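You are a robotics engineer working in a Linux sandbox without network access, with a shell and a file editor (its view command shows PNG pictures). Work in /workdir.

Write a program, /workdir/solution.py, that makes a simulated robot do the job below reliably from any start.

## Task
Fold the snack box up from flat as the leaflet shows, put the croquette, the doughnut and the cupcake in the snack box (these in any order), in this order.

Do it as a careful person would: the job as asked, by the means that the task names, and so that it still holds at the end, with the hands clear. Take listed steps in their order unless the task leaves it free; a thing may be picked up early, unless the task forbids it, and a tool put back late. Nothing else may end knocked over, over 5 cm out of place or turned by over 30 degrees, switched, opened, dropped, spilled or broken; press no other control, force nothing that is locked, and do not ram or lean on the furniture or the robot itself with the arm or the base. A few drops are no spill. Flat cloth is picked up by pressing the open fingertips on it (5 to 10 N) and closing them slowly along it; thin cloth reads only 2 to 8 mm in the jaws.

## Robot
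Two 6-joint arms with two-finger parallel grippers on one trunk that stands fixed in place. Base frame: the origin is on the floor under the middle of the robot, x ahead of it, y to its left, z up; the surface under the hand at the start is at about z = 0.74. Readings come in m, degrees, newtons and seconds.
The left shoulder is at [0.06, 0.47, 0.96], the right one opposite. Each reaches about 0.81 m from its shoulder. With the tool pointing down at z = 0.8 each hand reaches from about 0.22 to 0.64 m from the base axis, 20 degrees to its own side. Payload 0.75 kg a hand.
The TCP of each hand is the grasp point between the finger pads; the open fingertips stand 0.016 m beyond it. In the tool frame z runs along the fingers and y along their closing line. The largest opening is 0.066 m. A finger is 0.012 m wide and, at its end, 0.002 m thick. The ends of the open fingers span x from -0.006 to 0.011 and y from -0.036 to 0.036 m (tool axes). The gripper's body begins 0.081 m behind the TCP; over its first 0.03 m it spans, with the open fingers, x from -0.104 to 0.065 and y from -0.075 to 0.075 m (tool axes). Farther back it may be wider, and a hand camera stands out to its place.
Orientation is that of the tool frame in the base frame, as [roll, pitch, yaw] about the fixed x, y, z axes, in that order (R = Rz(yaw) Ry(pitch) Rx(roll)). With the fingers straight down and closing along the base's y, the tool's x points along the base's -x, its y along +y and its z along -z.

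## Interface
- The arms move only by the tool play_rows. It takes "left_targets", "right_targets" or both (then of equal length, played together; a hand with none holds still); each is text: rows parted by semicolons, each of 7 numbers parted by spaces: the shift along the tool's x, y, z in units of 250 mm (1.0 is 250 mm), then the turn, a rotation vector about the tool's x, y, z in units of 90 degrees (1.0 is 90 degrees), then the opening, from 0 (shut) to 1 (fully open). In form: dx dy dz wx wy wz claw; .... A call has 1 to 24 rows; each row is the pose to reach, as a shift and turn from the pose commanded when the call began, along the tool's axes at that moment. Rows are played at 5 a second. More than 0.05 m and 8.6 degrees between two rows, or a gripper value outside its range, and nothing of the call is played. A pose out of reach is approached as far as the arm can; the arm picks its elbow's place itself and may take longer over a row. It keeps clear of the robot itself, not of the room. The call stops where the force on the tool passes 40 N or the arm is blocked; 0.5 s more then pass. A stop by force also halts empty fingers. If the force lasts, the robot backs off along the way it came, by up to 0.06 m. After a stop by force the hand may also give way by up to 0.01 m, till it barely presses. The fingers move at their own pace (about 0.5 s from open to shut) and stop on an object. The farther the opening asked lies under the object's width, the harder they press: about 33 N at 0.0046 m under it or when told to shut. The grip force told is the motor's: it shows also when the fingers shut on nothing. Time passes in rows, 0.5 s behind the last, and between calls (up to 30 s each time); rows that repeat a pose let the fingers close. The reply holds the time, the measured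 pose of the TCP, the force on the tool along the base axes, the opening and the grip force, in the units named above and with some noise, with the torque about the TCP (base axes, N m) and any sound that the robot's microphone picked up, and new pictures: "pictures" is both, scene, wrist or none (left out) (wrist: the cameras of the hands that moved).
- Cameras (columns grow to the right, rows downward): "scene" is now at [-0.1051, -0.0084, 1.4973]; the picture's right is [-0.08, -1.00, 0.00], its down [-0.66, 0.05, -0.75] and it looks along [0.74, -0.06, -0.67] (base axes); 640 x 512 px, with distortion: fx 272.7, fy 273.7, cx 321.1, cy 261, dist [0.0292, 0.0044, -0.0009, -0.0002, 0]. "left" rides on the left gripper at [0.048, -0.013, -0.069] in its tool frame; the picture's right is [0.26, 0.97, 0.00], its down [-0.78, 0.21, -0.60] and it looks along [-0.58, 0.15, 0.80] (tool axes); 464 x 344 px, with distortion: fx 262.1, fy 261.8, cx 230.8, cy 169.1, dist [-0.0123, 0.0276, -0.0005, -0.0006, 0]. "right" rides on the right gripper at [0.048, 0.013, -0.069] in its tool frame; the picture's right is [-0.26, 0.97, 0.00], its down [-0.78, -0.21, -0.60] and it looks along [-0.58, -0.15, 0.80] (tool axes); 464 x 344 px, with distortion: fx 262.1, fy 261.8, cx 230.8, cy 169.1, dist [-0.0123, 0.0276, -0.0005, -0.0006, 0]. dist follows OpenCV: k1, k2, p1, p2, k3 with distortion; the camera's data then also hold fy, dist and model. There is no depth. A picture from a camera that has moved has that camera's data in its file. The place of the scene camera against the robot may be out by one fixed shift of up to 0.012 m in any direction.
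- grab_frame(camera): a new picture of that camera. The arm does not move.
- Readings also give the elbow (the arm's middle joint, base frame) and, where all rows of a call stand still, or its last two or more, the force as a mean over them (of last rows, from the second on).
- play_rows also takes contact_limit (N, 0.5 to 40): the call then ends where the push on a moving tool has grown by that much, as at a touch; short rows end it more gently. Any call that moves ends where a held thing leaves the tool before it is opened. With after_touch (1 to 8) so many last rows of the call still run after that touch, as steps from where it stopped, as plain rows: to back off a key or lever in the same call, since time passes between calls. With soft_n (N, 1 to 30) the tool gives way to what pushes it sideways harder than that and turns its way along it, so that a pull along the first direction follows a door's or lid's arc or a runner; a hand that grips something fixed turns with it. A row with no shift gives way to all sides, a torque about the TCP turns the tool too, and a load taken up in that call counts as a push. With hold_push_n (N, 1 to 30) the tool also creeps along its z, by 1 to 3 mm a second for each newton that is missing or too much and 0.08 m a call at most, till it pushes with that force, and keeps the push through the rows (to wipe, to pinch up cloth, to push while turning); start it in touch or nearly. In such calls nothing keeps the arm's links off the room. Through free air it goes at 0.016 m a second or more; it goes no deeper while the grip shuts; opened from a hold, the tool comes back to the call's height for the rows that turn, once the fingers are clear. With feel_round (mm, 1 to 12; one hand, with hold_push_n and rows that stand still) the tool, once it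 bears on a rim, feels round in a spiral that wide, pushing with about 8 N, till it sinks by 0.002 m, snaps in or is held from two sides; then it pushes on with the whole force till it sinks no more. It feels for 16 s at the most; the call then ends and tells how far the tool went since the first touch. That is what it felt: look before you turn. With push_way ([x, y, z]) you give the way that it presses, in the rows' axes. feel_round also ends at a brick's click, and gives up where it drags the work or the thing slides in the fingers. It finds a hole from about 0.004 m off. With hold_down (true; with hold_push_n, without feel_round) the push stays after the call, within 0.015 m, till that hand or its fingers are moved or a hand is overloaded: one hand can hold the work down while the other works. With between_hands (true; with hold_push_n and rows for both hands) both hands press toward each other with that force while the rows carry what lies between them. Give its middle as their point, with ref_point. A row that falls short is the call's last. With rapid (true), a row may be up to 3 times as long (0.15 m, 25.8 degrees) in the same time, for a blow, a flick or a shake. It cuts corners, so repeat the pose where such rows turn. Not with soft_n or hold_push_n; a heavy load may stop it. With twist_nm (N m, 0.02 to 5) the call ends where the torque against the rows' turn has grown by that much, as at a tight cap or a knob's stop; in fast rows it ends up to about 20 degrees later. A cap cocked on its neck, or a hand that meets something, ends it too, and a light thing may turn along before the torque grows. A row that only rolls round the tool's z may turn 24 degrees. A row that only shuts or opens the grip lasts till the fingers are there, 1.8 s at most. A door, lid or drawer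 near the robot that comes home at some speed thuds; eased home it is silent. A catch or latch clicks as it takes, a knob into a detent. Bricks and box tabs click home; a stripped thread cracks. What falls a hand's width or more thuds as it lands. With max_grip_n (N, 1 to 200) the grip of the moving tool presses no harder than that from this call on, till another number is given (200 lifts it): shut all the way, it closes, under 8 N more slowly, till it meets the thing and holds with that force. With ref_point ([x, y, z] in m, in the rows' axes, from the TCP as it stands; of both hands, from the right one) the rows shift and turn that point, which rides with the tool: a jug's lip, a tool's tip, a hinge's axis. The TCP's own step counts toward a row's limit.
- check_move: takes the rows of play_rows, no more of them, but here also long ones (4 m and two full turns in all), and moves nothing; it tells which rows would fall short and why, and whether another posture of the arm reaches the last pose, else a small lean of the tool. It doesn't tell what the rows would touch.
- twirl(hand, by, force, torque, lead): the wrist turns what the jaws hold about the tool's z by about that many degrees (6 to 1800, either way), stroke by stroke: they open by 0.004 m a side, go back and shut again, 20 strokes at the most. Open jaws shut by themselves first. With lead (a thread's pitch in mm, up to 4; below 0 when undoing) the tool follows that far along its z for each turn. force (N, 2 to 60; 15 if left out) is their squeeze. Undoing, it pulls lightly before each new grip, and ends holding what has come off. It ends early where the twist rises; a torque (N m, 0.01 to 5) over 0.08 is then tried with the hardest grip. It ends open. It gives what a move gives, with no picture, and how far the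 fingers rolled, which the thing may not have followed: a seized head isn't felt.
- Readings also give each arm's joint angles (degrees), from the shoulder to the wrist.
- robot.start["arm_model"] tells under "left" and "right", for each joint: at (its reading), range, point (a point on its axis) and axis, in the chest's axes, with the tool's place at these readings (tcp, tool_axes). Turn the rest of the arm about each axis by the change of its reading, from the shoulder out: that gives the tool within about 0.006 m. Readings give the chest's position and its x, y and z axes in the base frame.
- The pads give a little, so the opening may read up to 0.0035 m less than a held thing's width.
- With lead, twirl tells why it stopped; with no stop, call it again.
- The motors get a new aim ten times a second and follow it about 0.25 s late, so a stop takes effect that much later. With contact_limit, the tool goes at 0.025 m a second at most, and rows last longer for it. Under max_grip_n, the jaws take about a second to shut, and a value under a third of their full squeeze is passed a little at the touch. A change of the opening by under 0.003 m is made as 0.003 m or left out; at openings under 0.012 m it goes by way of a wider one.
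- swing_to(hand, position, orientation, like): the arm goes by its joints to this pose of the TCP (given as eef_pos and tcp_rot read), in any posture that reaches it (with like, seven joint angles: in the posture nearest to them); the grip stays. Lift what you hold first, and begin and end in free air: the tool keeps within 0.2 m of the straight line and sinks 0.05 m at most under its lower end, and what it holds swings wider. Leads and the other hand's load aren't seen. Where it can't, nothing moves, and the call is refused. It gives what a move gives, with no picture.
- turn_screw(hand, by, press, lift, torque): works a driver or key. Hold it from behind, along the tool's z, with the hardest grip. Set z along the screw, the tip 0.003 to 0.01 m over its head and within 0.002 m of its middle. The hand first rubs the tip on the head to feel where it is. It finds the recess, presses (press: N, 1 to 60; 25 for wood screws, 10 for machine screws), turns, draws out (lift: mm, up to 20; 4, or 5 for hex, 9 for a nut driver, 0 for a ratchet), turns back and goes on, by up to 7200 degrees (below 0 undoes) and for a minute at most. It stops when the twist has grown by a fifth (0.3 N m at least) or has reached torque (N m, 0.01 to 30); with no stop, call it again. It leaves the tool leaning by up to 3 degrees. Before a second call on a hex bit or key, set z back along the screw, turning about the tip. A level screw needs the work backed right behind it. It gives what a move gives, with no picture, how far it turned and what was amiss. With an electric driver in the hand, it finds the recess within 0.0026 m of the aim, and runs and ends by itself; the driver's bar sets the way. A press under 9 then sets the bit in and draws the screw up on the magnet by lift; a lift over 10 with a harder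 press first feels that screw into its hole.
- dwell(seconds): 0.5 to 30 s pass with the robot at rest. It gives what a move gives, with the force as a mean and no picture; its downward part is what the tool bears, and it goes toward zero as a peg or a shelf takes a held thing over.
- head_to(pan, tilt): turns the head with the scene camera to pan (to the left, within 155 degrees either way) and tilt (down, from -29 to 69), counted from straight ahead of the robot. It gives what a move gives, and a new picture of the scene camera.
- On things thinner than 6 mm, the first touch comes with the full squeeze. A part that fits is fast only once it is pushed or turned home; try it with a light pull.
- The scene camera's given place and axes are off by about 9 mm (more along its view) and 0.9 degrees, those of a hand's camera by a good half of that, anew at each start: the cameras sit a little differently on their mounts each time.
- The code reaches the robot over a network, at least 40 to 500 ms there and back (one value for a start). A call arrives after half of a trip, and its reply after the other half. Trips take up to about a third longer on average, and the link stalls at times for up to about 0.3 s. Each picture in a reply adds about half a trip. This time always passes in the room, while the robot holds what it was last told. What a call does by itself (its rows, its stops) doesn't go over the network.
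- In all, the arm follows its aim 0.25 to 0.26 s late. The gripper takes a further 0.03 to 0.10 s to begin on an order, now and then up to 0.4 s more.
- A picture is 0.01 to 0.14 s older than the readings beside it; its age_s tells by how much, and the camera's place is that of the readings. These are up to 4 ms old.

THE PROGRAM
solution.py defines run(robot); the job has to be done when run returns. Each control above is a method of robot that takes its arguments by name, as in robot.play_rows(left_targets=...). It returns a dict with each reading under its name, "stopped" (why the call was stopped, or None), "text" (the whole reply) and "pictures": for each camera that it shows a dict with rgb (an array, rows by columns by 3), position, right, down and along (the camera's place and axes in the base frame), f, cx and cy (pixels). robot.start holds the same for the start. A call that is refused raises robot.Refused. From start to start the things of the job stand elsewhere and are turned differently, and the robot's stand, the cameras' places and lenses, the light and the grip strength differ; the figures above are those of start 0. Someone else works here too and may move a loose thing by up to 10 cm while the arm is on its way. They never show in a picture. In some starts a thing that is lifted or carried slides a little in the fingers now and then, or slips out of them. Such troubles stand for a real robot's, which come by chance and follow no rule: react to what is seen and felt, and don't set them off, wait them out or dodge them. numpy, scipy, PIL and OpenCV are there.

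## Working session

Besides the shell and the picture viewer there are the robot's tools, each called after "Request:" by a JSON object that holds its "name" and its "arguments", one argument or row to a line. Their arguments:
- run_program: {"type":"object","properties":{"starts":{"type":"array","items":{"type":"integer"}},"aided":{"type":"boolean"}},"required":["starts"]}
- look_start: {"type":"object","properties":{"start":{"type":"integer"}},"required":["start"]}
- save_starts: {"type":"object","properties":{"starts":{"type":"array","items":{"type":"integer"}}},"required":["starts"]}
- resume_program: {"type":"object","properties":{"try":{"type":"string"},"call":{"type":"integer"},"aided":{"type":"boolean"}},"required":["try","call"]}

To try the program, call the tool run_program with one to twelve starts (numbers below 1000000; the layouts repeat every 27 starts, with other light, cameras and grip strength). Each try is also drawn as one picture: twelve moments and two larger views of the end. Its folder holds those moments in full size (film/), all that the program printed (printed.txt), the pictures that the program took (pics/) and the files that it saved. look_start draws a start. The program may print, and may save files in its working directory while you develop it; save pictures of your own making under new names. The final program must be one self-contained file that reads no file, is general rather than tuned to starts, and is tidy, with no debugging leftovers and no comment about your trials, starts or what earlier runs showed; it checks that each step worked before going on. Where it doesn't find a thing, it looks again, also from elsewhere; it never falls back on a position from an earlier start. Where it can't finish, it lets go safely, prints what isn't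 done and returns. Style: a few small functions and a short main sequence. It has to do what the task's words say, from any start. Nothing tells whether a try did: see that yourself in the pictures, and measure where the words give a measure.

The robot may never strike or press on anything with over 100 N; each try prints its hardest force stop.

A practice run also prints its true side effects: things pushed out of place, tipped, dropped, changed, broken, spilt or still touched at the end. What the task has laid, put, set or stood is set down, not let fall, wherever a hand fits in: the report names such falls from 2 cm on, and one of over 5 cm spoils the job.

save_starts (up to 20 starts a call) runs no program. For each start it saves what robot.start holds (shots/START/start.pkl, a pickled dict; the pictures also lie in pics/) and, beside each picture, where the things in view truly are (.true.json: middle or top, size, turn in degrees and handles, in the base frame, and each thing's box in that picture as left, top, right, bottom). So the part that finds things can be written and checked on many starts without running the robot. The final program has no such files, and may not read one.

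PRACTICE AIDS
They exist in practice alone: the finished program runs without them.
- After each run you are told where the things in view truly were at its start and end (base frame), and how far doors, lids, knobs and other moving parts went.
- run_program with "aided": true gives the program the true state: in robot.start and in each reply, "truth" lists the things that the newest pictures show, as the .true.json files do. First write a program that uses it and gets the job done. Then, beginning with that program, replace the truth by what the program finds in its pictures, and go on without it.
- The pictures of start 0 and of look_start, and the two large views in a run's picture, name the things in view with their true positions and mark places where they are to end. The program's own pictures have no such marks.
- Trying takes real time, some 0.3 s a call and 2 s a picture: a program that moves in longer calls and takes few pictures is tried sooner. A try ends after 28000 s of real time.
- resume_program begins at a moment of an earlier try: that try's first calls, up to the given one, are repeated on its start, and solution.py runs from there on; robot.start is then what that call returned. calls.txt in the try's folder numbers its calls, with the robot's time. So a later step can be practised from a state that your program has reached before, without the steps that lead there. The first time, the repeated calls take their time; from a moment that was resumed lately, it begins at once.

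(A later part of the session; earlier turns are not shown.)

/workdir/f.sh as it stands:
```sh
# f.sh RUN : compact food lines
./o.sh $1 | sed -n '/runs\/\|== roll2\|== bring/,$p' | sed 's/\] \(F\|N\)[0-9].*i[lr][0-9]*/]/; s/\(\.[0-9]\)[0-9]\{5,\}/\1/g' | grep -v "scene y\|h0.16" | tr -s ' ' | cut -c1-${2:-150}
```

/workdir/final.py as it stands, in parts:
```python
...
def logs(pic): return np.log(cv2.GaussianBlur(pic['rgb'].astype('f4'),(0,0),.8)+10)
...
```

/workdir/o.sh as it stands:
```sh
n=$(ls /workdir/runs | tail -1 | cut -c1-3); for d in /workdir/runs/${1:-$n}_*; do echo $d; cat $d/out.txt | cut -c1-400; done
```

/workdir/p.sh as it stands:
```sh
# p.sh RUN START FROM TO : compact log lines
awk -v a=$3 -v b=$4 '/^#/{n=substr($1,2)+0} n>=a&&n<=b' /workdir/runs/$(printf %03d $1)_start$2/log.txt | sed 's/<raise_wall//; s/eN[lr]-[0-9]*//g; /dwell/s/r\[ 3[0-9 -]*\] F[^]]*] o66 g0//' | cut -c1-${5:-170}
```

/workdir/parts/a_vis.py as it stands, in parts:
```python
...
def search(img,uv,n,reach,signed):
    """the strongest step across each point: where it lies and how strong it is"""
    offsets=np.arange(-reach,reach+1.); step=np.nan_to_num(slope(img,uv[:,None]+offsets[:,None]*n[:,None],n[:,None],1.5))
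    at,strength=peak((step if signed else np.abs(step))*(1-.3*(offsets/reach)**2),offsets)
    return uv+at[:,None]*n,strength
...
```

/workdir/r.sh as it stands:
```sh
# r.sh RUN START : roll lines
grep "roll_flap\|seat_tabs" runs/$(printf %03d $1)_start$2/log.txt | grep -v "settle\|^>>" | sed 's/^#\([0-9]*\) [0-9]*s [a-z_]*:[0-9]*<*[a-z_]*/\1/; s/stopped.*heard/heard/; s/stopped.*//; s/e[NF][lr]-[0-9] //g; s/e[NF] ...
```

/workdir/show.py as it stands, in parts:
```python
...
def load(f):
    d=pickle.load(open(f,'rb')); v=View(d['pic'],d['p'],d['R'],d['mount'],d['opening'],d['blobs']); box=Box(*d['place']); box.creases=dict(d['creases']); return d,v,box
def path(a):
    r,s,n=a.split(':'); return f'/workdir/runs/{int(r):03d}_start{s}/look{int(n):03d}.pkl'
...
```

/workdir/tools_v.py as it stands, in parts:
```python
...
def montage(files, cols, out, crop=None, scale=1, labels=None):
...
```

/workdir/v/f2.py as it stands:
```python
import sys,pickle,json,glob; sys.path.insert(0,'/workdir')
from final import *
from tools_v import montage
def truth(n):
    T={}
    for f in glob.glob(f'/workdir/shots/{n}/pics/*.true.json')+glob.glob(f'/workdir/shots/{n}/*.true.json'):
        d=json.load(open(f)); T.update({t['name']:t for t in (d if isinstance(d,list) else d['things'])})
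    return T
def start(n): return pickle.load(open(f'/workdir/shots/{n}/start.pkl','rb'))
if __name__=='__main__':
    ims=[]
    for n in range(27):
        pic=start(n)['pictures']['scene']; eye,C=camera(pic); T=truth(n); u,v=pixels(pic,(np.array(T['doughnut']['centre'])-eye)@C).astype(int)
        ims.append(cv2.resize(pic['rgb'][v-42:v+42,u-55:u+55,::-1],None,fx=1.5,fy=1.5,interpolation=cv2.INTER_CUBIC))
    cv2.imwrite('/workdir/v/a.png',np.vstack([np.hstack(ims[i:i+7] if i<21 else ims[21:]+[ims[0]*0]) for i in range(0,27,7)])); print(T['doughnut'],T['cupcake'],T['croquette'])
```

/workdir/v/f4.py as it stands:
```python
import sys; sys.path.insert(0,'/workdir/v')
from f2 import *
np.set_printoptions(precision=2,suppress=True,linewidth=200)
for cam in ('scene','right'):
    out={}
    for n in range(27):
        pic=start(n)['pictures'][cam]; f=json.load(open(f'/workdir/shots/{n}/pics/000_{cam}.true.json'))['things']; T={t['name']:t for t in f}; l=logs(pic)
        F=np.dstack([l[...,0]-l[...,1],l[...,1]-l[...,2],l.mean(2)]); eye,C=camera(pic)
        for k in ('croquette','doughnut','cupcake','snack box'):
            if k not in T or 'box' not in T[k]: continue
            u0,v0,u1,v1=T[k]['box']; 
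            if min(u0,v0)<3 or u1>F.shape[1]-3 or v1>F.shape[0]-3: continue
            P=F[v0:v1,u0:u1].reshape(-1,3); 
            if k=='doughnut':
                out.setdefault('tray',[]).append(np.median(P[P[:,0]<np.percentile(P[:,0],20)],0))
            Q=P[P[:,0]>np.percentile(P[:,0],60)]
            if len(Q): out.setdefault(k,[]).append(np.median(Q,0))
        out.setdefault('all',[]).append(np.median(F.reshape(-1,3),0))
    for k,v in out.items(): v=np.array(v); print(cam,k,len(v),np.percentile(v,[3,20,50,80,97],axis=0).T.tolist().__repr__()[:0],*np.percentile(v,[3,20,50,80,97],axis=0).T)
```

```bash
cd /workdir && for s in 0 1 5 9 23; do echo "--$s"; grep "look#" runs/072_start$s/log.txt | sed -n '1,100p' | awk -F'#' -v n=$(grep "== slide1" runs/072_start$s/out.txt | sed 's/.*#\([0-9]*\).*/\1/') '$2+0==n'; ./r.sh 72 $s 1 14 | cut -c1-110; done
```

```text
--0
>>  look#261 d[ 1 -6] y1 dz-3 w[-2. 2.] q0.89 F94/92 or52/50
271 r[378 -131 93] F[0 1 0] o0 F92 N84 or50 eFr92 eNr82 
276 r[-91 71] F[-2 -3 1] o0 F92 N84 or56 eFr92 eNr83 
277 r[-77 75] F[-3 -3 -1] o25 F92 N83 or70 sr2 ir2 eFr92 eNr86 
278 r[-68 74] F[-3 -3 2] o50 F92 N82 or85 sr3 ir2 eFr92 
279 r[-55 75] F[-2 -6 2] o50 F92 N82 or91 sr10 ir7 eFr92 
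280 r[-45 71] F[-2 -7 4] o50 F92 N82 or91 sr30 ir11 eFr98 eNr94 
281 r[-34 65] F[-1 -6 5] o52 F92 N82 or91 sr60 ir11 eFr101 eNr94 
282 r[-24 60] F[-2 -5 5] o52 F92 N82 or91 sr65 ir29 eFr92 eNr93 
283 r[-22 50] F[-1 -2 5] o53 F92 N82 or90 sr67 ir55 eFr92 eNr93 
284 r[-23 37] F[-2 -2 3] o47 F92 N84 or88 sr79 ir70 eFr92 
285 r[-26 24] F[-2 -2 2] o44 F92 N84 or88 sr77 ir85 
286 r[-26 23] F[ 0 -1 1] o34 F92 N84 or88 sr76 ir90 
287 r[-25 23] F[0 2 0] o23 F92 N84 or89 sr74 ir95 
288 r[-25 23] F[-1 -1 0] o16 F92 N84 or89 sr74 ir98 
--1
>>  look#304 d[-1 -5] y1 dz2 w[-0.9 2.2] q0.86 F93/92 or50/48
313 r[391 -122 87] F[0 1 1] o0 F92 N84 or48 eNr81 
316 r[-79 65] F[-3 -3 1] o0 F92 N82 or57 eNr83 
317 r[-67 69] F[-2 -2 2] o25 F92 N81 or70 sr2 ir2 eNr85 
318 r[-58 70] F[-4 -4 1] o50 F92 N81 or85 sr3 ir2 
319 r[-47 69] F[-2 -6 1] o50 F92 N81 or90 sr9 ir6 
320 r[-35 65] F[-4 -9 3] o50 F92 N81 or91 sr34 ir11 
321 r[-22 62] F[-2 -6 2] o53 F92 N82 or91 sr60 ir10 eNr93 
322 r[-16 56] F[-1 -5 5] o53 F92 N82 or90 sr66 ir28 eNr94 
323 r[-12 47] F[-1 -4 5] o53 F92 N82 or90 sr67 ir51 eNr93 
324 r[-14 32] F[-1 -3 4] o48 F92 N83 or90 sr70 ir77 eNr92 
325 r[-16 18] F[-2 -2 2] o45 F92 N83 or89 sr72 ir87 
326 r[-15 17] F[2 4 3] o33 F92 N83 or88 sr72 ir93 
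327 r[-14 17] F[-3 -4 2] o23 F92 N83 or89 sr71 ir98 
328 r[-13 17] F[2 5 6] o16 F92 N84 or89 sr71 ir101 
--5
>>  look#294 d[-2 -4] y-1 dz-1 w[0.2 1. ] q0.90 F94/88 or51/49
302 r[380 -128 91] F[1 2 1] o0 F89 N84 or48 eFr93 eNr81 
307 r[-83 66] F[-3 -3 2] o0 F89 N82 or55 eFr93 eNr82 
308 r[-69 70] F[-3 -2 1] o25 F89 N81 or70 sr2 ir2 eFr93 eNr85 
309 r[-60 71] F[-3 -4 1] o50 F89 N81 or84 sr3 ir2 eFr93 
310 r[-48 70] F[-4 -6 2] o49 F89 N81 or91 sr8 ir6 eFr93 
311 r[-37 68] F[-4 -9 2] o49 F89 N81 or91 sr29 ir11 eFr103 eNr94 
312 r[-26 63] F[-2 -7 3] o52 F89 N81 or91 sr57 ir10 eFr107 eNr95 
313 r[-16 56] F[-2 -4 4] o55 F89 N83 or91 sr78 ir11 eFr105 eNr97 
314 r[-16 49] F[ 0 -4 3] o52 F89 N86 or90 sr98 ir12 eFr94 
315 r[-16 37] F[-3 -2 3] o50 F89 N86 or90 sr99 ir39 eFr93 
316 r[-18 21] F[-4 -4 2] o44 F89 N86 or90 sr98 ir58 eFr92 
317 r[-18 20] F[2 3 1] o33 F89 N86 or89 sr98 ir61 
318 r[-17 20] F[ 0 -1 1] o26 F89 N86 or89 sr98 ir61 
319 r[-20 20] F[-3 -4 5] o18 F89 N86 or89 sr78 ir90 
--9
>>  look#265 d[-5 -4] y1 dz-0 w[-0.3 -1.1] q0.93 F92/89 or50/47
275 r[383 -122 93] F[1 0 1] o0 F89 N78 or48 eFr93 eNr84 
280 r[-86 68] F[-3 -3 1] o0 F89 N78 or55 eFr93 eNr84 
281 r[-73 73] F[-2 -3 0] o25 F89 N78 or69 sr2 ir2 eFr93 eNr84 
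282 r[-63 72] F[-2 -3 1] o50 F89 N78 or84 sr3 ir2 eFr93 
283 r[-51 71] F[-2 -5 2] o50 F89 N78 or91 sr8 ir5 eFr93 
284 r[-38 67] F[-4 -7 3] o50 F89 N78 or91 sr31 ir11 eFr108 eNr94 
285 r[-28 62] F[-2 -7 4] o53 F89 N79 or91 sr57 ir10 eFr110 eNr98 
286 r[-22 57] F[-2 -5 5] o53 F89 N82 or91 sr76 ir13 eFr110 eNr100 
287 r[-19 53] F[-3 -6 7] o53 F89 N83 or91 sr73 ir37 eFr109 eNr98 
288 r[-19 37] F[-2 -2 4] o47 F89 N86 or89 sr98 ir43 
289 r[-20 20] F[-2 -2 2] o44 F89 N86 or89 sr98 ir60 
290 r[-18 19] F[1 3 1] o34 F89 N86 or89 sr98 ir60 
291 r[-18 19] F[0 0 2] o25 F89 N86 or89 sr97 ir62 
292 r[-21 18] F[-2 -5 7] o18 F89 N86 or89 sr78 ir90 
--23
>>  look#274 d[-6 -3] y1 dz3 w[0.4 1.4] q0.93 F93/90 or51/48
282 r[386 -124 84] F[1 1 0] o0 F91 N84 or47 eNr81 
287 r[-77 68] F[-3 -2 1] o0 F91 N82 or55 eNr82 
288 r[-66 71] F[-2 -3 1] o25 F91 N81 or69 sr2 ir2 eNr85 
289 r[-57 68] F[-3 -3 2] o50 F91 N81 or82 sr3 ir2 
290 r[-42 68] F[-4 -6 1] o50 F91 N81 or91 sr8 ir6 
291 r[-34 66] F[-3 -7 2] o49 F91 N81 or91 sr23 ir11 eFr98 eNr93 
292 r[-26 59] F[-3 -8 3] o52 F91 N81 or91 sr55 ir11 eFr103 eNr94 
293 r[-13 54] F[ 0 -5 4] o55 F91 N83 or91 sr80 ir10 eFr102 eNr97 
294 r[-11 47] F[ 0 -3 4] o52 F91 N86 or90 sr99 ir14 eFr93 eNr92 
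295 r[-13 33] F[-1 -2 3] o50 F91 N87 or91 sr99 ir46 eFr93 eNr92 
296 r[-11 21] F[-2 -2 5] o44 F91 N87 or90 sr99 ir57 eFr92 
297 r[-10 20] F[0 3 2] o34 F91 N87 or90 sr98 ir58 
298 r[-10 20] F[ 0 -2 2] o25 F91 N86 or89 sr97 ir62 
299 r[-14 18] F[2 3 3] o16 F91 N86 or90 sr70 ir107 
```

```bash
cd /workdir && cat > v/g1.py <<'E'
import re,sys,glob,numpy as np
sys.path.insert(0,'/workdir')
OV=[(45,54,35,0),(23,66,35,25),(4,72,35,50),(-11,73,35,50),(-22,68,33,50),(-31,59,28,52),(-36,47,20,54),(-34,34,10,52)]
for f in sys.argv[1:]:
    d=None; k=-1; out=''; seen=set()
    for l in open(f'/workdir/runs/{f}/log.txt'):
        m=re.search(r'look#\d+ d\[ *(-?\d+) +(-?\d+)\] y\S+ dz(-?\d+)',l)
        if m: d=[int(v) for v in m.groups()]; k=-1
        m=re.match(r'#(\d+) \d+s follow:\d+<roll_flap ([lr])\[ *(-?\d+) +(-?\d+) +(-?\d+)\] F\[ *(-?\d+) +(-?\d+) +(-?\d+)\] o(\d+) g\d+ \[(\d+) (-?\d+)',l)
        if not m: continue
        k+=1; h=m[2]; s=1 if h=='l' else -1
        if k==0:
            if h in seen: k=99
            else: seen.add(h); out+=f"\n{f[1:]} {h} F{re.search(r' F(..) N',l)[1]}"
        if not 3<=k<=6: continue
        lean=np.radians(OV[k][2]); g=int(m[9])/2
        inward=-s*(int(m[4])-int(m[11])-d[1])+98.2+16*np.sin(lean)+g*np.cos(lean); up=int(m[5])+d[2]-16*np.cos(lean)+g*np.sin(lean)-49.5
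        a=lambda n:(re.search(rf' {n}{h}(\d+)',l) or [0,'0'])[1]
        out+=f" | ({inward:.0f},{up:.0f}) r{np.hypot(inward,up):.0f} s{a('s')} i{a('i')} e{a('eF')}"
    print(out,end='')
E
python3 v/g1.py $(cd runs; ls -d 069* 072_start{0,1,5,9,23}); echo; sed -n '/^OVER=/,/^DOWN/p' runs/065_start12/solution.py parts_old63/d_fold.py | head
```

```text
69_start21 r F90 | (10,23) r25 s10 i7 e90 | (19,19) r27 s25 i12 e97 | (31,13) r33 s52 i12 e100 | (40,2) r40 s78 i12 e100
69_start21 l F90 | (7,24) r26 s9 i7 e90 | (18,19) r27 s29 i12 e90 | (30,11) r31 s56 i11 e90 | (41,-0) r41 s78 i9 e90
72_start0 r F92 | (9,24) r25 s10 i7 e92 | (19,19) r27 s30 i11 e98 | (31,11) r32 s60 i11 e101 | (40,1) r40 s65 i29 e92
72_start1 r F92 | (6,23) r23 s9 i6 e90 | (18,18) r25 s34 i11 e90 | (32,13) r35 s60 i10 e90 | (38,3) r38 s66 i28 e90
72_start23 r F91 | (8,23) r24 s8 i6 e90 | (15,19) r25 s23 i11 e98 | (25,11) r27 s55 i11 e103 | (39,2) r39 s80 i10 e102
72_start23 l F90 | (9,24) r25 s8 i6 e90 | (20,20) r28 s26 i12 e90 | (29,11) r31 s52 i12 e90 | (42,1) r42 s80 i9 e90
72_start5 r F89 | (8,20) r22 s8 i6 e93 | (19,17) r26 s29 i11 e103 | (32,11) r33 s57 i10 e107 | (43,-0) r43 s78 i11 e105
72_start5 l F90 | (8,24) r25 s12 i8 e90 | (20,17) r26 s34 i12 e90 | (31,11) r32 s56 i10 e90 | (41,-0) r41 s76 i10 e90
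72_start9 r F89 | (7,23) r24 s8 i5 e93 | (20,18) r27 s31 i11 e108 | (31,11) r33 s57 i10 e110 | (37,2) r37 s76 i13 e110
72_start9 l F90 | (6,24) r24 s12 i8 e90 | (16,17) r24 s35 i12 e90 | (32,12) r34 s59 i10 e90 | (39,-2) r39 s82 i9 e90
```

```bash
cd /workdir && ./p.sh 72 3 185 227 260 | sed 's/<fold_ears//; s/ g[0-9]* / /; s/eNl-[0-9]//' | cut -c1-175 | sed -n '1,4p;16,44p'
```

```text
#185 358s steady:399 l[461 178 29] F[-2 1 11] o2 [397 161 y-1] F85 N83 
>> == hold1 #185 358s [397 161 y-1] F85 N83
#186 361s view:242<look r[323 -1 138] F[-1 -3 0] o66 [397 161 y-1] F85 N83 
#187 362s view:242<look r[323 1 139] F[-1 -2 0] o66 [397 161 y-1] F85 N83 
#198 381s fold_ear:410 r[380 36 25] F[-3 -4 1] o0 [398 161 y-1] F86 N88 eNr72 
#199 384s fold_ear:410 r[375 78 25] F[-2 -4 1] o0 [398 161 y-1] F86 N82 eNr133 
#200 390s fold_ear:412 l[461 178 29] F[-1 0 11] o2 r[375 80 25] F[-2 -4 1] o0 g24 [398 161 y-1] F86 N82 eNr134 
#201 394s fold_ear:412 r[372 -2 76] F[ 3 3 -2] o0 [399 160 y0] F86 N81 eNr78 
#202 395s fold_ear:408 r[500 20 94] F[-5 -4 1] o0 [399 160 y0] F86 N81 eNr78 
#203 396s settle:226<fold_ear r[500 20 73] F[-4 -4 1] o0 [399 160 y0] F86 N81 eNr78 
#204 398s settle:229<fold_ear r[501 21 74] F[-5 -4 1] o0 [399 160 y0] F86 N81 eNr78 
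#205 399s settle:229<fold_ear r[504 18 75] F[-5 -5 1] o0 [399 160 y0] F86 N81 eNr78 
#206 400s settle:226<fold_ear r[507 20 30] F[-5 -2 4] o0 [399 160 y0] F86 N81 eNr78 
#207 401s settle:229<fold_ear r[505 19 25] F[0 2 4] o0 [399 160 y0] F86 N81 eNr78 
#208 402s settle:229<fold_ear r[501 18 23] F[-4 -2 4] o0 [399 160 y0] F86 N81 eNr78 
#209 403s settle:229<fold_ear r[501 18 23] F[-6 -4 4] o0 [399 160 y0] F86 N81 eNr78 
#210 406s fold_ear:410 r[474 -6 15] F[ 7 3 -1] o0 [399 160 y0] F86 N81 eFr8 eNr78 
#211 409s fold_ear:411 r[472 -38 69] F[ 4 4 -2] o0 [398 161 y-2] F86 N81 eNr78 
#212 411s view:242<look r[333 -13 129] F[ 2 4 -1] o66 [398 161 y-2] F86 N81 eNr78 
#213 412s view:242<look r[334 -14 128] F[ 3 3 -1] o66 [398 161 y-2] F86 N81 eNr78 
>>  look#213 d[ 4 -10] y0 dz-0 w[-0.8 -3. ] q0.80 F86/86
#214 421s fold_ear:408 r[508 28 90] F[-5 -6 0] o0 [398 161 y-1] F86 N81 eNr78 
#215 422s settle:226<fold_ear r[510 28 74] F[0 0 1] o0 [398 161 y-1] F86 N81 eNr78 
#216 423s settle:229<fold_ear r[510 29 72] F[3 2 0] o0 [398 161 y-1] F86 N81 eNr78 
#217 424s settle:229<fold_ear r[504 33 70] F[-2 -2 0] o0 [398 161 y-1] F86 N81 eNr78 
#218 425s settle:229<fold_ear r[505 34 75] F[ 0 -1 0] o0 [398 161 y-1] F86 N81 eNr78 
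#219 427s settle:226<fold_ear r[506 34 32] F[-2 -2 2] o0 [398 161 y-1] F86 N81 eNr78 
#220 428s settle:229<fold_ear r[505 34 26] F[-3 -1 2] o0 [398 161 y-1] F86 N81 eNr78 
#221 429s settle:229<fold_ear r[504 35 23] F[-8 -6 3] o0 [398 161 y-1] F86 N81 eNr78 
#222 430s settle:229<fold_ear r[505 34 23] F[-4 -2 1] o0 [398 161 y-1] F86 N81 eNr78 
#223 432s fold_ear:410 r[478 5 15] F[ 6 4 -1] o0 [398 161 y-1] F86 N81 eFr7 eNr78 
#224 435s fold_ear:410 r[462 -2 15] F[ 7 -5 0] o0 [395 163 y-4] F85 N81 eFr12 eNr78 
#225 438s fold_ear:411 r[460 -31 73] F[ 4 3 -2] o0 [394 164 y-5] F84 N81 eNr78 
```

```bash
cd /workdir && ./f.sh 072 | awk '/start5/{p=1} /start9/{p=0} p' | sed -n '/== food1/,$p' | grep -v "head\|in box" | head -50
```

```text
== food1 #557 977s [385 32 y-88] eFl90 eNl90 cro[ 1 7 17] dou[ 114 -234 15] cup[65 8 21]
 ! #558 979s view:242<look r[305 51 200] F[-2 -6 0] o64 g0 [385 32 y-88] eFl90 eNl90 cro[ 1 7 17] dou[ 114 -234 15] cup[65 8 21] right hand out of rea
 survey doughnut q0.43 [ 495.2 -207. 758. ]
 doughnut h0.085 q0.50 [ 496.2 -204. 758. ]
 doughnut h0.042 q0.07 [ 483.2 -243. 758. ]
 survey doughnut q0.48 [ 468.2 -268.2 758. ]
 doughnut h0.085 q0.50 [ 467.2 -265.2 758. ]
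 doughnut h0.042 q0.46 [ 468.2 -265.2 758. ]
 touch [-0.5 -1. -0.2]
 grip 0.052 1.8
 set [5.7 1.7 0.5] 0.0473
== food2 #614 1068s [385 32 y-88] eFl90 eNl90 cro[ 1 7 17] dou[ 93 -296 15] cup[65 8 21]
```

```bash
cd /workdir && ./f.sh 072 130 | grep "runs/\|head\|in box\|look#[56]\|== food\|set \|reach" | sed -n '/start23/,$p' | grep -v "start3\|^ look#[0-4]" | sed 's/e[NF][lr]90 //g'
```

```text
/workdir/runs/072_start23
 head [408.6 74.5] -93.0 1.0
 head [372.7 23.5] -91.3 1.0
 head [379.3 24.3] -90.9 1.0
 set [-0.4 0.3 -3.6] 0.0359
 head [369.6 22.8] -91.2 1.0
 in box croquette q0.60 9.7 -10.1
== food0 #488 839s [365 29 y89] cro[ 9 5 17] dou[ 240 -274 15]
 head [376.6 23.6] -90.9 1.0
 head [376.9 25.6] -90.0 1.0
 set [ 1.9 -1.6 0.4] 0.0347
 head [376.5 25. ] -90.4 1.0
 in box cupcake q0.67 50.0 2.6
== food1 #534 912s [365 29 y89] cro[ 4 5 17] cup[46 -4 21]
 head [376.9 23.8] -91.0 1.0
 head [377.2 25.5] -90.3 1.0
 set [ 0. 0.8 -2.6] 0.0488
 head [376.5 23.9] -91.2 1.0
 in box doughnut q0.36 49.2 -44.8
== food2 #575 972s [365 29 y89] cro[ 4 5 17] dou[-47 1 14] cup[46 -4 21]
/workdir/runs/072_start5
 head [406.2 76.4] -90.9 1.0
 head [400.3 26. ] -88.9 0.98
 head [400.8 27. ] -89.4 0.98
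 set [-1.4 1.5 -2.2] 0.0356
 head [403.4 28.3] -89.6 0.97
 in box croquette q0.41 0.2 -16.9
== food0 #514 909s [386 33 y-88] cro[ 1 6 17] dou[ 113 -235 15] cup[ 65 -309 22]
 head [403.1 29.4] -89.3 1.0
 head [403.6 27.4] -89.5 0.97
 set [-1.1 -0.3 -3.6] 0.039
 head [402.7 29. ] -89.4 1.0
 in box cupcake q0.64 71.1 -11.3
== food1 #557 977s [385 32 y-88] cro[ 1 7 17] dou[ 114 -234 15] cup[65 8 21]
 head [402.5 30.3] -88.7 0.97
 head [444.3 28.7] -89.8 0.98
 in box doughnut q0.19 48.6 37.7
 head [401.8 29.1] -88.9 0.97
 set [5.7 1.7 0.5] 0.0473
 head [402.4 29.1] -89.1 0.96
 in box doughnut q0.23 48.2 35.0
== food2 #614 1068s [385 32 y-88] cro[ 1 7 17] dou[ 93 -296 15] cup[65 8 21]
/workdir/runs/072_start9
 head [374.4 62. ] -90.9 1.0
 head [385.9 32.4] -89.1 1.0
 head [385.7 32.2] -89.1 1.0
 in box croquette q0.09 -48.6 -90.7
 head [382.5 32.5] -89.0 1.0
 set [ 0.6 -0. -0.3] 0.0353
 head [379.8 31.2] -89.0 1.0
 in box croquette q0.46 9.1 -8.8
== food0 #514 777s [392 51 y-89] cro[ 9 1 17] dou[ 122 -306 15] cup[ 37 -330 22]
 head [375.1 30.9] -89.2 1.0
 head [377.3 30.8] -89.1 1.0
 set [-1.4 -0.1 4.4] 0.036
 head [373.7 27.5] -90.2 1.0
 in box cupcake q0.63 66.9 -11.0
== food1 #553 831s [391 47 y-90] cro[ 8 1 17] dou[ 123 -302 15] cup[61 9 21]
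 head [374.5 28.9] -89.4 0.99
 head [373.6 27.8] -89.8 1.0
 set [-1. -2.1 0.1] 0.049
 head [374.5 28.1] -89.9 0.99
 in box doughnut q0.31 50.9 35.0
== food2 #593 882s [391 47 y-90] cro[ 8 1 17] dou[-51 -4 14] cup[61 9 21]
```

```bash
cd /workdir && ./f.sh 072 110 | awk '/start9/{p=1} p' | sed -n '/== bring/,/== food0/p' | grep -v head; grep -h "out of reach" runs/072*/log.txt | sed 's/F\[.*\] *\(right\|left\) hand/ /; s/out of reach, approached as far as the arm can//' | cut -c1-130 | awk '{k=$3; c[k]++; if(c[k]<=2) print}' | head -24
cat > v/g2.py <<'E'
import sys,pickle,glob; sys.path.insert(0,'/workdir')
from final import *
from tools_v import montage
ims=[]
for s in (5,9,23):
    f=sorted(glob.glob(f'/workdir/runs/072_start{s}/food*dou.pkl'))[-1]; d=pickle.load(open(f,'rb')); rgb=d['pic']['rgb']; l=logs(d['pic']); a=l[...,0]-l[...,1]; b=l[...,1]-l[...,2]
    ims.append((rgb[...,::-1][:260,80:380],np.clip((a-b+.4)*400,0,255).astype('u1')[:260,80:380,None].repeat(3,2)))
montage([i[0] for i in ims]+[i[1] for i in ims],3,'/workdir/v/a.png')
E
python3 v/g2.py
```

```text
== bring #440 671s [398 52 y-89] eFl90 eNl90 cro[ 198 -284 18] dou[ 116 -307 15] cup[ 31 -331 22]
 survey croquette q0.64 [ 594.2 -235.8 759. ]
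 croquette h0.085 q0.65 [ 596.2 -232.8 759. ]
 croquette h0.042 q0.65 [ 595.2 -231.8 759. ]
 touch [-2.2 0.4 -1.2]
 grip 0.0355 4.8
 ! #464 707s settle:226<deliver r[ 587 -230 74] F[ 0 -2 -1] o26 g0 [398 52 y-89] eFl90 eNl90 cro[ 192 -289 18]
 in box croquette q0.09 -48.6 -90.7
 survey croquette q0.63 [ 588.8 -241.2 759. ]
 croquette h0.085 q0.63 [ 590.8 -237.2 759. ]
 croquette h0.042 q0.67 [ 589.8 -236.2 759. ]
 touch [-0.4 -0.3 -0.7]
 grip 0.0353 4.7
 set [ 0.6 -0. -0.3] 0.0353
 in box croquette q0.46 9.1 -8.8
== food0 #514 777s [392 51 y-89] eNl90 cro[ 9 1 17] dou[ 122 -306 15] cup[ 37 -330 22]
#558 979s view:242<look r[305 51 200]   : row 3 (row 3: the arm is stretched; short by 0.006 
```

View /workdir/v/a.png

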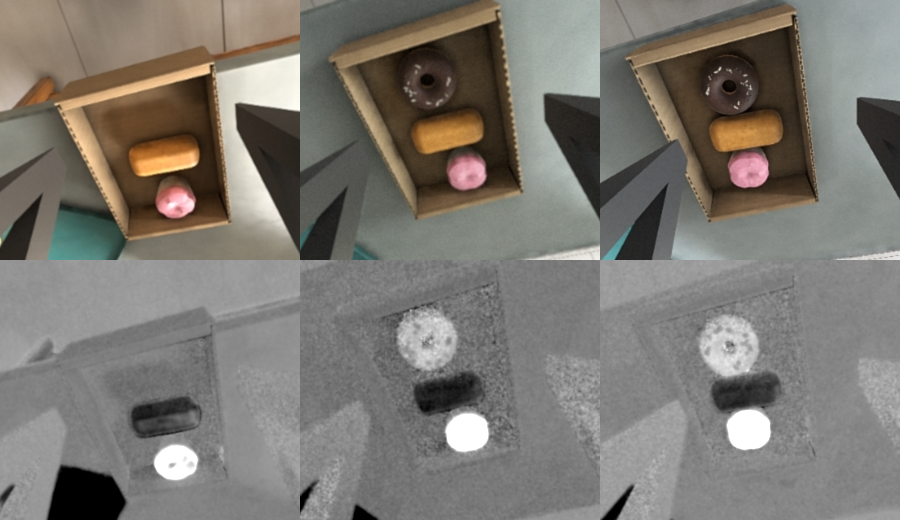

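```bash
cd /workdir && sed -i 's/F=np.dstack(\[l\[...,0\]-l\[...,1\],l\[...,1\]-l\[...,2\],l.mean(2)\])/F=np.dstack([l[...,0]-l[...,1],l[...,0]+l[...,2]-2*l[...,1],l[...,0]-l[...,2]])/' v/f4.py && python3 v/f4.py | cut -d'[' -f1,3,4
```

```text
scene croquette 27  [-0.35 -0.31 -0.29 -0.24 -0.22] [0.83 0.87 0.94 1.01 1.07]
scene tray 27  [-0.41 -0.36 -0.33 -0.28 -0.21] [-0.29 -0.24 -0.18 -0.13 -0.07]
scene doughnut 27  [-0.    0.03  0.05  0.08  0.1 ] [0.3  0.33 0.4  0.44 0.5 ]
scene cupcake 27  [0.14 0.35 0.4  0.45 0.49] [0.1  0.2  0.27 0.31 0.36]
scene snack box 27  [-0.16 -0.13 -0.11 -0.09 -0.06] [0.3  0.32 0.4  0.48 0.54]
scene all 27  [-0.08 -0.06 -0.03 -0.01  0.01] [-0.06 -0.04  0.04  0.09  0.15]
right croquette 23  [-0.37 -0.34 -0.29 -0.26 -0.23] [0.87 0.91 1.01 1.05 1.13]
right tray 22  [-0.47 -0.4  -0.39 -0.34 -0.31] [-0.38 -0.31 -0.26 -0.21 -0.08]
right doughnut 22  [0.03 0.06 0.09 0.11 0.12] [0.28 0.35 0.41 0.46 0.56]
right cupcake 19  [0.3  0.38 0.42 0.46 0.48] [0.12 0.21 0.29 0.35 0.43]
right all 27  [-0.14 -0.11 -0.08 -0.06 -0.05] [-0.13 -0.04  0.02  0.09  0.18]
```

```bash
cd /workdir && cat parts/a_vis.py
```

```text
import numpy as np, cv2
from scipy.spatial.transform import Rotation as Rot
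X,Y,UP=np.eye(3)
TABLE=.74; W,L,HALF=.0664,.0982,.0015
def unit(v): v=np.asarray(v,float); return v/np.linalg.norm(v,axis=-1,keepdims=True)
def turn(axis,deg): return Rot.from_rotvec(unit(axis)*np.radians(deg)).as_matrix()
def cs(d): return np.cos(np.radians(d)),np.sin(np.radians(d))
def mirror(*half): return np.array([*half,*[(r,-t) for r,t in half[::-1]]])/1e3
BASE,WALL,OUTER,STRIP,INNER=mirror((-98.2,66.4),(98.2,66.4)),mirror((0,94.5),(48,94.5)),mirror((0,68.3),(48,68.3)),mirror((0,65),(7,65)),mirror((0,64.3),(45.7,61.7))
EAR=np.array([(3,0),(3,57.3),(5.8,60.4),(30.2,60.4),(43.8,37.1),(46.8,0)])/1e3
SIDES=(1,-1)
FLAT={**{(n,s):0. for n in ('wall','outer','strip','inner') for s in SIDES},**{('ear',s,k):0. for s in SIDES for k in SIDES}}
def panels(a):
    """name -> (origin, axis away from the crease, second axis, outline), in the box's frame"""
    out={('base',):(UP*HALF,Y,X,BASE)}
    for s in SIDES:
        c,n=cs(a['wall',s]); o=X*s*W+UP*HALF; d=X*s*c+UP*n; inward=-X*s*n+UP*c
        out['wall',s]=(o,d,Y,WALL)
        for k in SIDES:
            c,n=cs(a['ear',s,k]); out['ear',s,k]=(o+Y*k*.095,d,Y*k*c+inward*n,EAR)
        o,total=Y*s*L+UP*HALF,0
        for name,shape in (('outer',OUTER),('strip',STRIP),('inner',INNER)):
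            total+=a[name,s]; c,n=cs(total); d=Y*s*c+UP*n
            out[name,s]=(o,d,X,shape); o=o+d*shape[1,0]
    return out
def outline_samples(step=.006):
    """name -> points along each panel's outline, with outward directions"""
    out={}
    for name,(_,_,_,shape) in panels(FLAT).items():
        rows=[]
        for p,q in zip(shape,np.roll(shape,-1,0)):
            n=int(np.linalg.norm(q-p)/step); t=unit(q-p); m=np.array([t[1],-t[0]]); m*=np.sign(m@(p-shape.mean(0)))
            rows+=[[*(p+(q-p)*(i+.5)/n),*m] for i in range(n)]
        rows=np.array(rows); r,t,m,n=rows.T; label={'base':(abs(n)>.5)&(abs(r)<.07),'wall':(m<-.5)&(abs(t)<.07)}.get(name[0],r<-1)
        out[name]=rows[~label]
    return out
SAMPLES=outline_samples()
SLOTS=np.array([(k*r,s*t,k*m,s*n) for k in SIDES for s in SIDES for r,t,m,n in [(.089+.0022*e,t,-e,0) for e in SIDES for t in (.027,.035,.043)]+[(.089,.0348+.0137*e,0,-e) for e in SIDES*2]])
SAMPLES['base',]=np.vstack([SLOTS,SAMPLES['base',]])
def edges(a):
    P,M,N=[],[],[]
    for name,(o,d,e,_) in panels(a).items():
        s=SAMPLES[name]; B=np.array([d,e]); P.append(o+s[:,:2]@B); M.append(s[:,2:]@B); N.append(np.tile(np.cross(d,e),(len(s),1)))
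    P[0][:len(SLOTS),2]+=HALF
    return np.vstack(P),np.vstack(M),np.vstack(N)
def first_hit(a,eye,P):
    """how far along each ray from the eye (1 = at its point) the box is first met"""
    best=np.full(len(P),np.inf); D=P-eye
    for o,d,e,shape in panels(a).values():
        n=np.cross(d,e); t=((o-eye)@n)/(D@n+1e-12); q=(eye+D*t[:,None]-o)@np.array([d,e]).T
        side=np.roll(shape,-1,0)-shape; c=side[:,0]*(q[:,1:]-shape[:,1])-side[:,1]*(q[:,:1]-shape[:,0])
        best=np.where(((c>0).all(1)|(c<0).all(1))&(t>0),np.minimum(best,t),best)
    return best
def pixels(pic,Q):
    z=np.maximum(Q[...,2],1e-3); x,y=Q[...,0]/z,Q[...,1]/z; r=np.minimum(x*x+y*y,3); k1,k2,p1,p2,k3=pic['dist']; s=1+r*(k1+r*(k2+r*k3))
    return np.stack([pic['f']*(x*s+2*p1*x*y+p2*(r+2*x*x))+pic['cx'],pic['fy']*(y*s+p1*(r+2*y*y)+2*p2*x*y)+pic['cy']],-1)
def camera(pic):
    return np.array(pic['position'],float),Rot.from_matrix(np.column_stack([pic['right'],pic['down'],pic['along']])).as_matrix()
def sample(img,uv,outside=0):
    flat=np.clip(uv,-99,9999).reshape(len(uv),-1,2).astype('f4')
    return cv2.remap(img,flat,None,cv2.INTER_LINEAR,borderValue=outside).reshape(uv.shape[:-1])
def logs(pic): return np.log(cv2.GaussianBlur(pic['rgb'].astype('f4'),(0,0),.8)+10)
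def gauss_newton(residual,x,mean,sigma,scale,rounds=3):
    for _ in range(rounds):
        r=residual(x); J=np.array([(residual(x+np.eye(len(x))[i]*sigma[i]*1e-3)-r)*1e3 for i in range(len(x))]).T
        w=1/(1+(r/scale)**2)/max(scale,2)**2; H=J.T@(J*w[:,None])+np.eye(len(x))
        x=x-sigma*np.linalg.solve(H,J.T@(w*r)+(x-mean)/sigma)
    return x,sigma*np.sqrt(np.diag(np.linalg.inv(H)))
def peak(score,offsets):
    i=np.clip(score.argmax(1),1,score.shape[1]-2); k=np.arange(len(i)); a,b,c=score[k,i-1],score[k,i],score[k,i+1]
    return offsets[i]+np.clip((a-c)/(2*np.minimum(a-2*b+c,-1e-6)),-1,1),b
def normals(project,P,T):
    uv=project(P); return uv,unit(project(P+T*1e-4)-uv)[:,::-1]*[1,-1]
def slope(img,uv,n,gap=1.): return sample(img,uv-n*gap,np.nan)-sample(img,uv+n*gap,np.nan)
def search(img,uv,n,reach,signed):
    """the strongest step across each point: where it lies and how strong it is"""
    offsets=np.arange(-reach,reach+1.); step=np.nan_to_num(slope(img,uv[:,None]+offsets[:,None]*n[:,None],n[:,None],1.5))
    at,strength=peak((step if signed else np.abs(step))*(1-.3*(offsets/reach)**2),offsets)
    return uv+at[:,None]*n,strength
FINGER_EDGES=np.array([[(9.1,33,16),(-1.1,33,16)],[(9.1,33.1,16),(15.3,47.4,-16)],[(-1.1,33,16),(-17.9,37.1,-34)]])/1e3
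def calibrate(pic,p,R):
    """the camera's true place and axes in the tool frame, from the edges of the open fingers"""
    eye,C=camera(pic); eye,C=R.T@(eye-p),R.T@C; grey=logs(pic).mean(2)
    ends=np.vstack([FINGER_EDGES,FINGER_EDGES*[1,-1,1]]); f=np.linspace(.12,.88,12)[:,None,None]
    P=(ends[:,0]*(1-f)+ends[:,1]*f).reshape(-1,3); T=np.tile(ends[:,1]-ends[:,0],(12,1))*30
    axes=lambda x: C@Rot.from_rotvec(x[3:]).as_matrix()
    shown=lambda x,P: pixels(pic,(P-eye-x[:3])@axes(x))
    n=normals(lambda P: shown(np.zeros(6),P),P,T)[1]; grid=np.stack(np.meshgrid(*[np.arange(-.015,.0151,.001)]*3),-1).reshape(-1,3)
    steps=np.nan_to_num(slope(cv2.GaussianBlur(grey,(0,0),1.2),pixels(pic,(P-eye-grid[:,None])@C),n,1.5))
    x=np.r_[grid[np.minimum(np.abs(steps),.15).sum(1).argmax()],0,0,0]
    for reach in (6,4,3):
        uv,n=normals(lambda P: shown(x,P),P,T); found,strength=search(grey,uv,n,reach,False)
        x,_=gauss_newton(lambda x: ((shown(x,P)-found)*n).sum(1)*(strength>.06),x,0,np.array([.005]*3+[.006]*3),reach/4)
    return eye+x[:3],axes(x)
def finger_mask(pic,mount,opening):
    mask=np.zeros(pic['rgb'].shape[:2],'u1'); g=opening*500
    for s in SIDES:
        P=np.array([(x,s*(g+y),z) for z,xs,ys in ((16,(-1,9),(0,2)),(-40,(-20,21),(0,27)),(-62,(-28,24),(0,38))) for x in xs for y in ys])/1e3
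        cv2.fillConvexPoly(mask,cv2.convexHull(pixels(pic,(P-mount[0])@mount[1]).astype('i4')),1)
    return cv2.dilate(mask,np.ones((11,11))).astype('f4')
class View:
    """a hand camera's picture of the box. x: the box's x, y and yaw, the hand's true height and turn against its readings, then the free creases"""
    def __init__(s,pic,p,R,mount,opening,blobs=()):
        s.pic,s.p,s.R,s.mount,s.opening,s.blobs=pic,p,R,mount,opening,blobs
        log=logs(pic); s.kraft=log[...,0]-log[...,2]; s.grey=log.mean(2); s.fingers=s.grey*0 if opening is None else finger_mask(pic,mount,opening)
        s.hidden=s.fingers+(cv2.GaussianBlur(pic['rgb'][...,0],(0,0),3)>251)*(s.kraft>.03)
    def eye(s,x):
        B=turn(UP,x[2]); R=Rot.from_rotvec(np.radians(x[4:7])).as_matrix()@s.R
        return B.T@(s.p+UP*x[3]+R@s.mount[0]-[x[0],x[1],TABLE]),B.T@R@s.mount[1]
    def project(s,x,P):
        eye,C=s.eye(x); return pixels(s.pic,(P-eye)@C)
    def silhouette(s,x,a):
        mask=np.zeros(s.grey.shape,'u1')
        for o,d,e,shape in panels(a).values():
            cv2.fillConvexPoly(mask,(s.project(x,o+shape@[d,e])*16).astype('i4'),1,shift=4)
        return mask.astype('f4')
    def visible(s,x,a):
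        """the edge points' pixels and outward normals, and which of them show against the background or a slot"""
        eye,C=s.eye(x); P,M,N=edges(a); far=np.linalg.norm(P-eye,axis=1)
        uv,n=normals(lambda P: s.project(x,P),P,np.cross(M,N)); n*=np.sign((n*(s.project(x,P+M*1e-4)-uv)).sum(1))[:,None]
        ok=((P-eye)@C[:,2]>.04)&(sample(s.hidden,uv-4*n,1)==0)&(sample(s.hidden,uv,1)==0)
        for centre,radius in s.blobs:
            q=turn(UP,x[2]).T@(centre-[x[0],x[1],TABLE])-eye; t=np.clip((P-eye)@q/far**2,0,1)
            ok&=np.linalg.norm((P-eye)*t[:,None]-q,axis=1)>radius
        rim=sample(s.silhouette(x,a),uv+1.8*n)<.5; k=len(SLOTS); rim[:k]=(first_hit(a,eye,P[:k])>.99)&[a['inner',np.sign(y)]<90 for y in SLOTS[:,0]]
        return uv,n,ok&rim
    def coarse(s,x,a,shift,yaw):
        _,n,rim=s.visible(x,a); P=edges(a)[0][rim]; d=np.linspace(-shift,shift,2*int(shift/.016/np.linalg.norm(s.eye(x)[0]))+1); blurred=cv2.GaussianBlur(s.kraft,(0,0),3); best=(-1,x)
        D=np.stack(np.meshgrid(d,d,[0.]),-1).reshape(-1,3)
        for t in np.linspace(-yaw,yaw,2*int(yaw/2.5)+1) if rim.any() else ():
            y=x+np.eye(len(x))[2]*t; uv=s.project(y,P+(D@turn(UP,y[2]))[:,None])
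            score=(np.clip(np.nan_to_num(slope(blurred,uv,n[rim],7)),0,.5)*(sample(s.hidden,uv,1)==0)).sum(1); i=score.argmax()
            if score[i]>best[0]: y[:2]+=D[i,:2]; best=(score[i],y)
        return best[1]
    def shows_folded(s,x,a,ear):
        """whether the ear's cut edge shows as a line across the box's end"""
        eye=s.eye(x)[0]; rows=SAMPLES[ear][(SAMPLES[ear][:,0]>.02)&(SAMPLES[ear][:,1]>.012)]; offsets=np.arange(-3,3.1,.5)
        for deg in range(60,121,4):
            creases={**a,ear:deg}; o,d,e,_=panels(creases)[ear]; P=o+rows[:,:2]@[d,e]
            uv,n=normals(lambda P: s.project(x,P),P,rows[:,2:]@[e,-d]); ok=(first_hit(creases,eye,P)>.98)&(sample(s.hidden,uv,1)==0)
            steps=np.abs(np.nan_to_num(slope(s.grey,uv[:,None]+offsets[:,None]*n[:,None],n[:,None]))).max(1)
            if np.minimum(steps[ok],.2).sum()>.125*(ok.sum()+2): return True
        return False
    def refine(s,x,a,free,sigma,mean,reaches):
        creases=lambda x: {**a,**dict(zip(free,x[7:]))}
        for reach in reaches:
            uv,n,rim=s.visible(x,creases(x)); found,strength=search(s.kraft,uv,n,reach,True); k=len(SLOTS); found[:k],strength[:k]=search(s.grey,uv[:k],n[:k],reach,True)
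            if rim.sum()<25: return x,sigma,0
            use=rim&(strength>max(.06,.3*np.percentile(strength[rim],75)))&(sample(s.hidden,found,1)==0)
            residual=lambda x: ((s.project(x,edges(creases(x))[0][use])-found[use])*n[use]).sum(1)
            x,spread=gauss_newton(residual,x,mean,sigma,reach/3,2)
        return x,spread,(np.abs(residual(x))<1.8).sum()/rim.sum()
    def drawn(s,x,a):
        im=(255*(s.pic['rgb'][...,::-1]/255.)**.7).astype('u1').copy(); uv,n,rim=s.visible(x,a); im[s.hidden>0]//=2
        for q in uv[rim]: cv2.circle(im,tuple(q.round().astype(int)),1,(0,0,255),-1)
        return im
```

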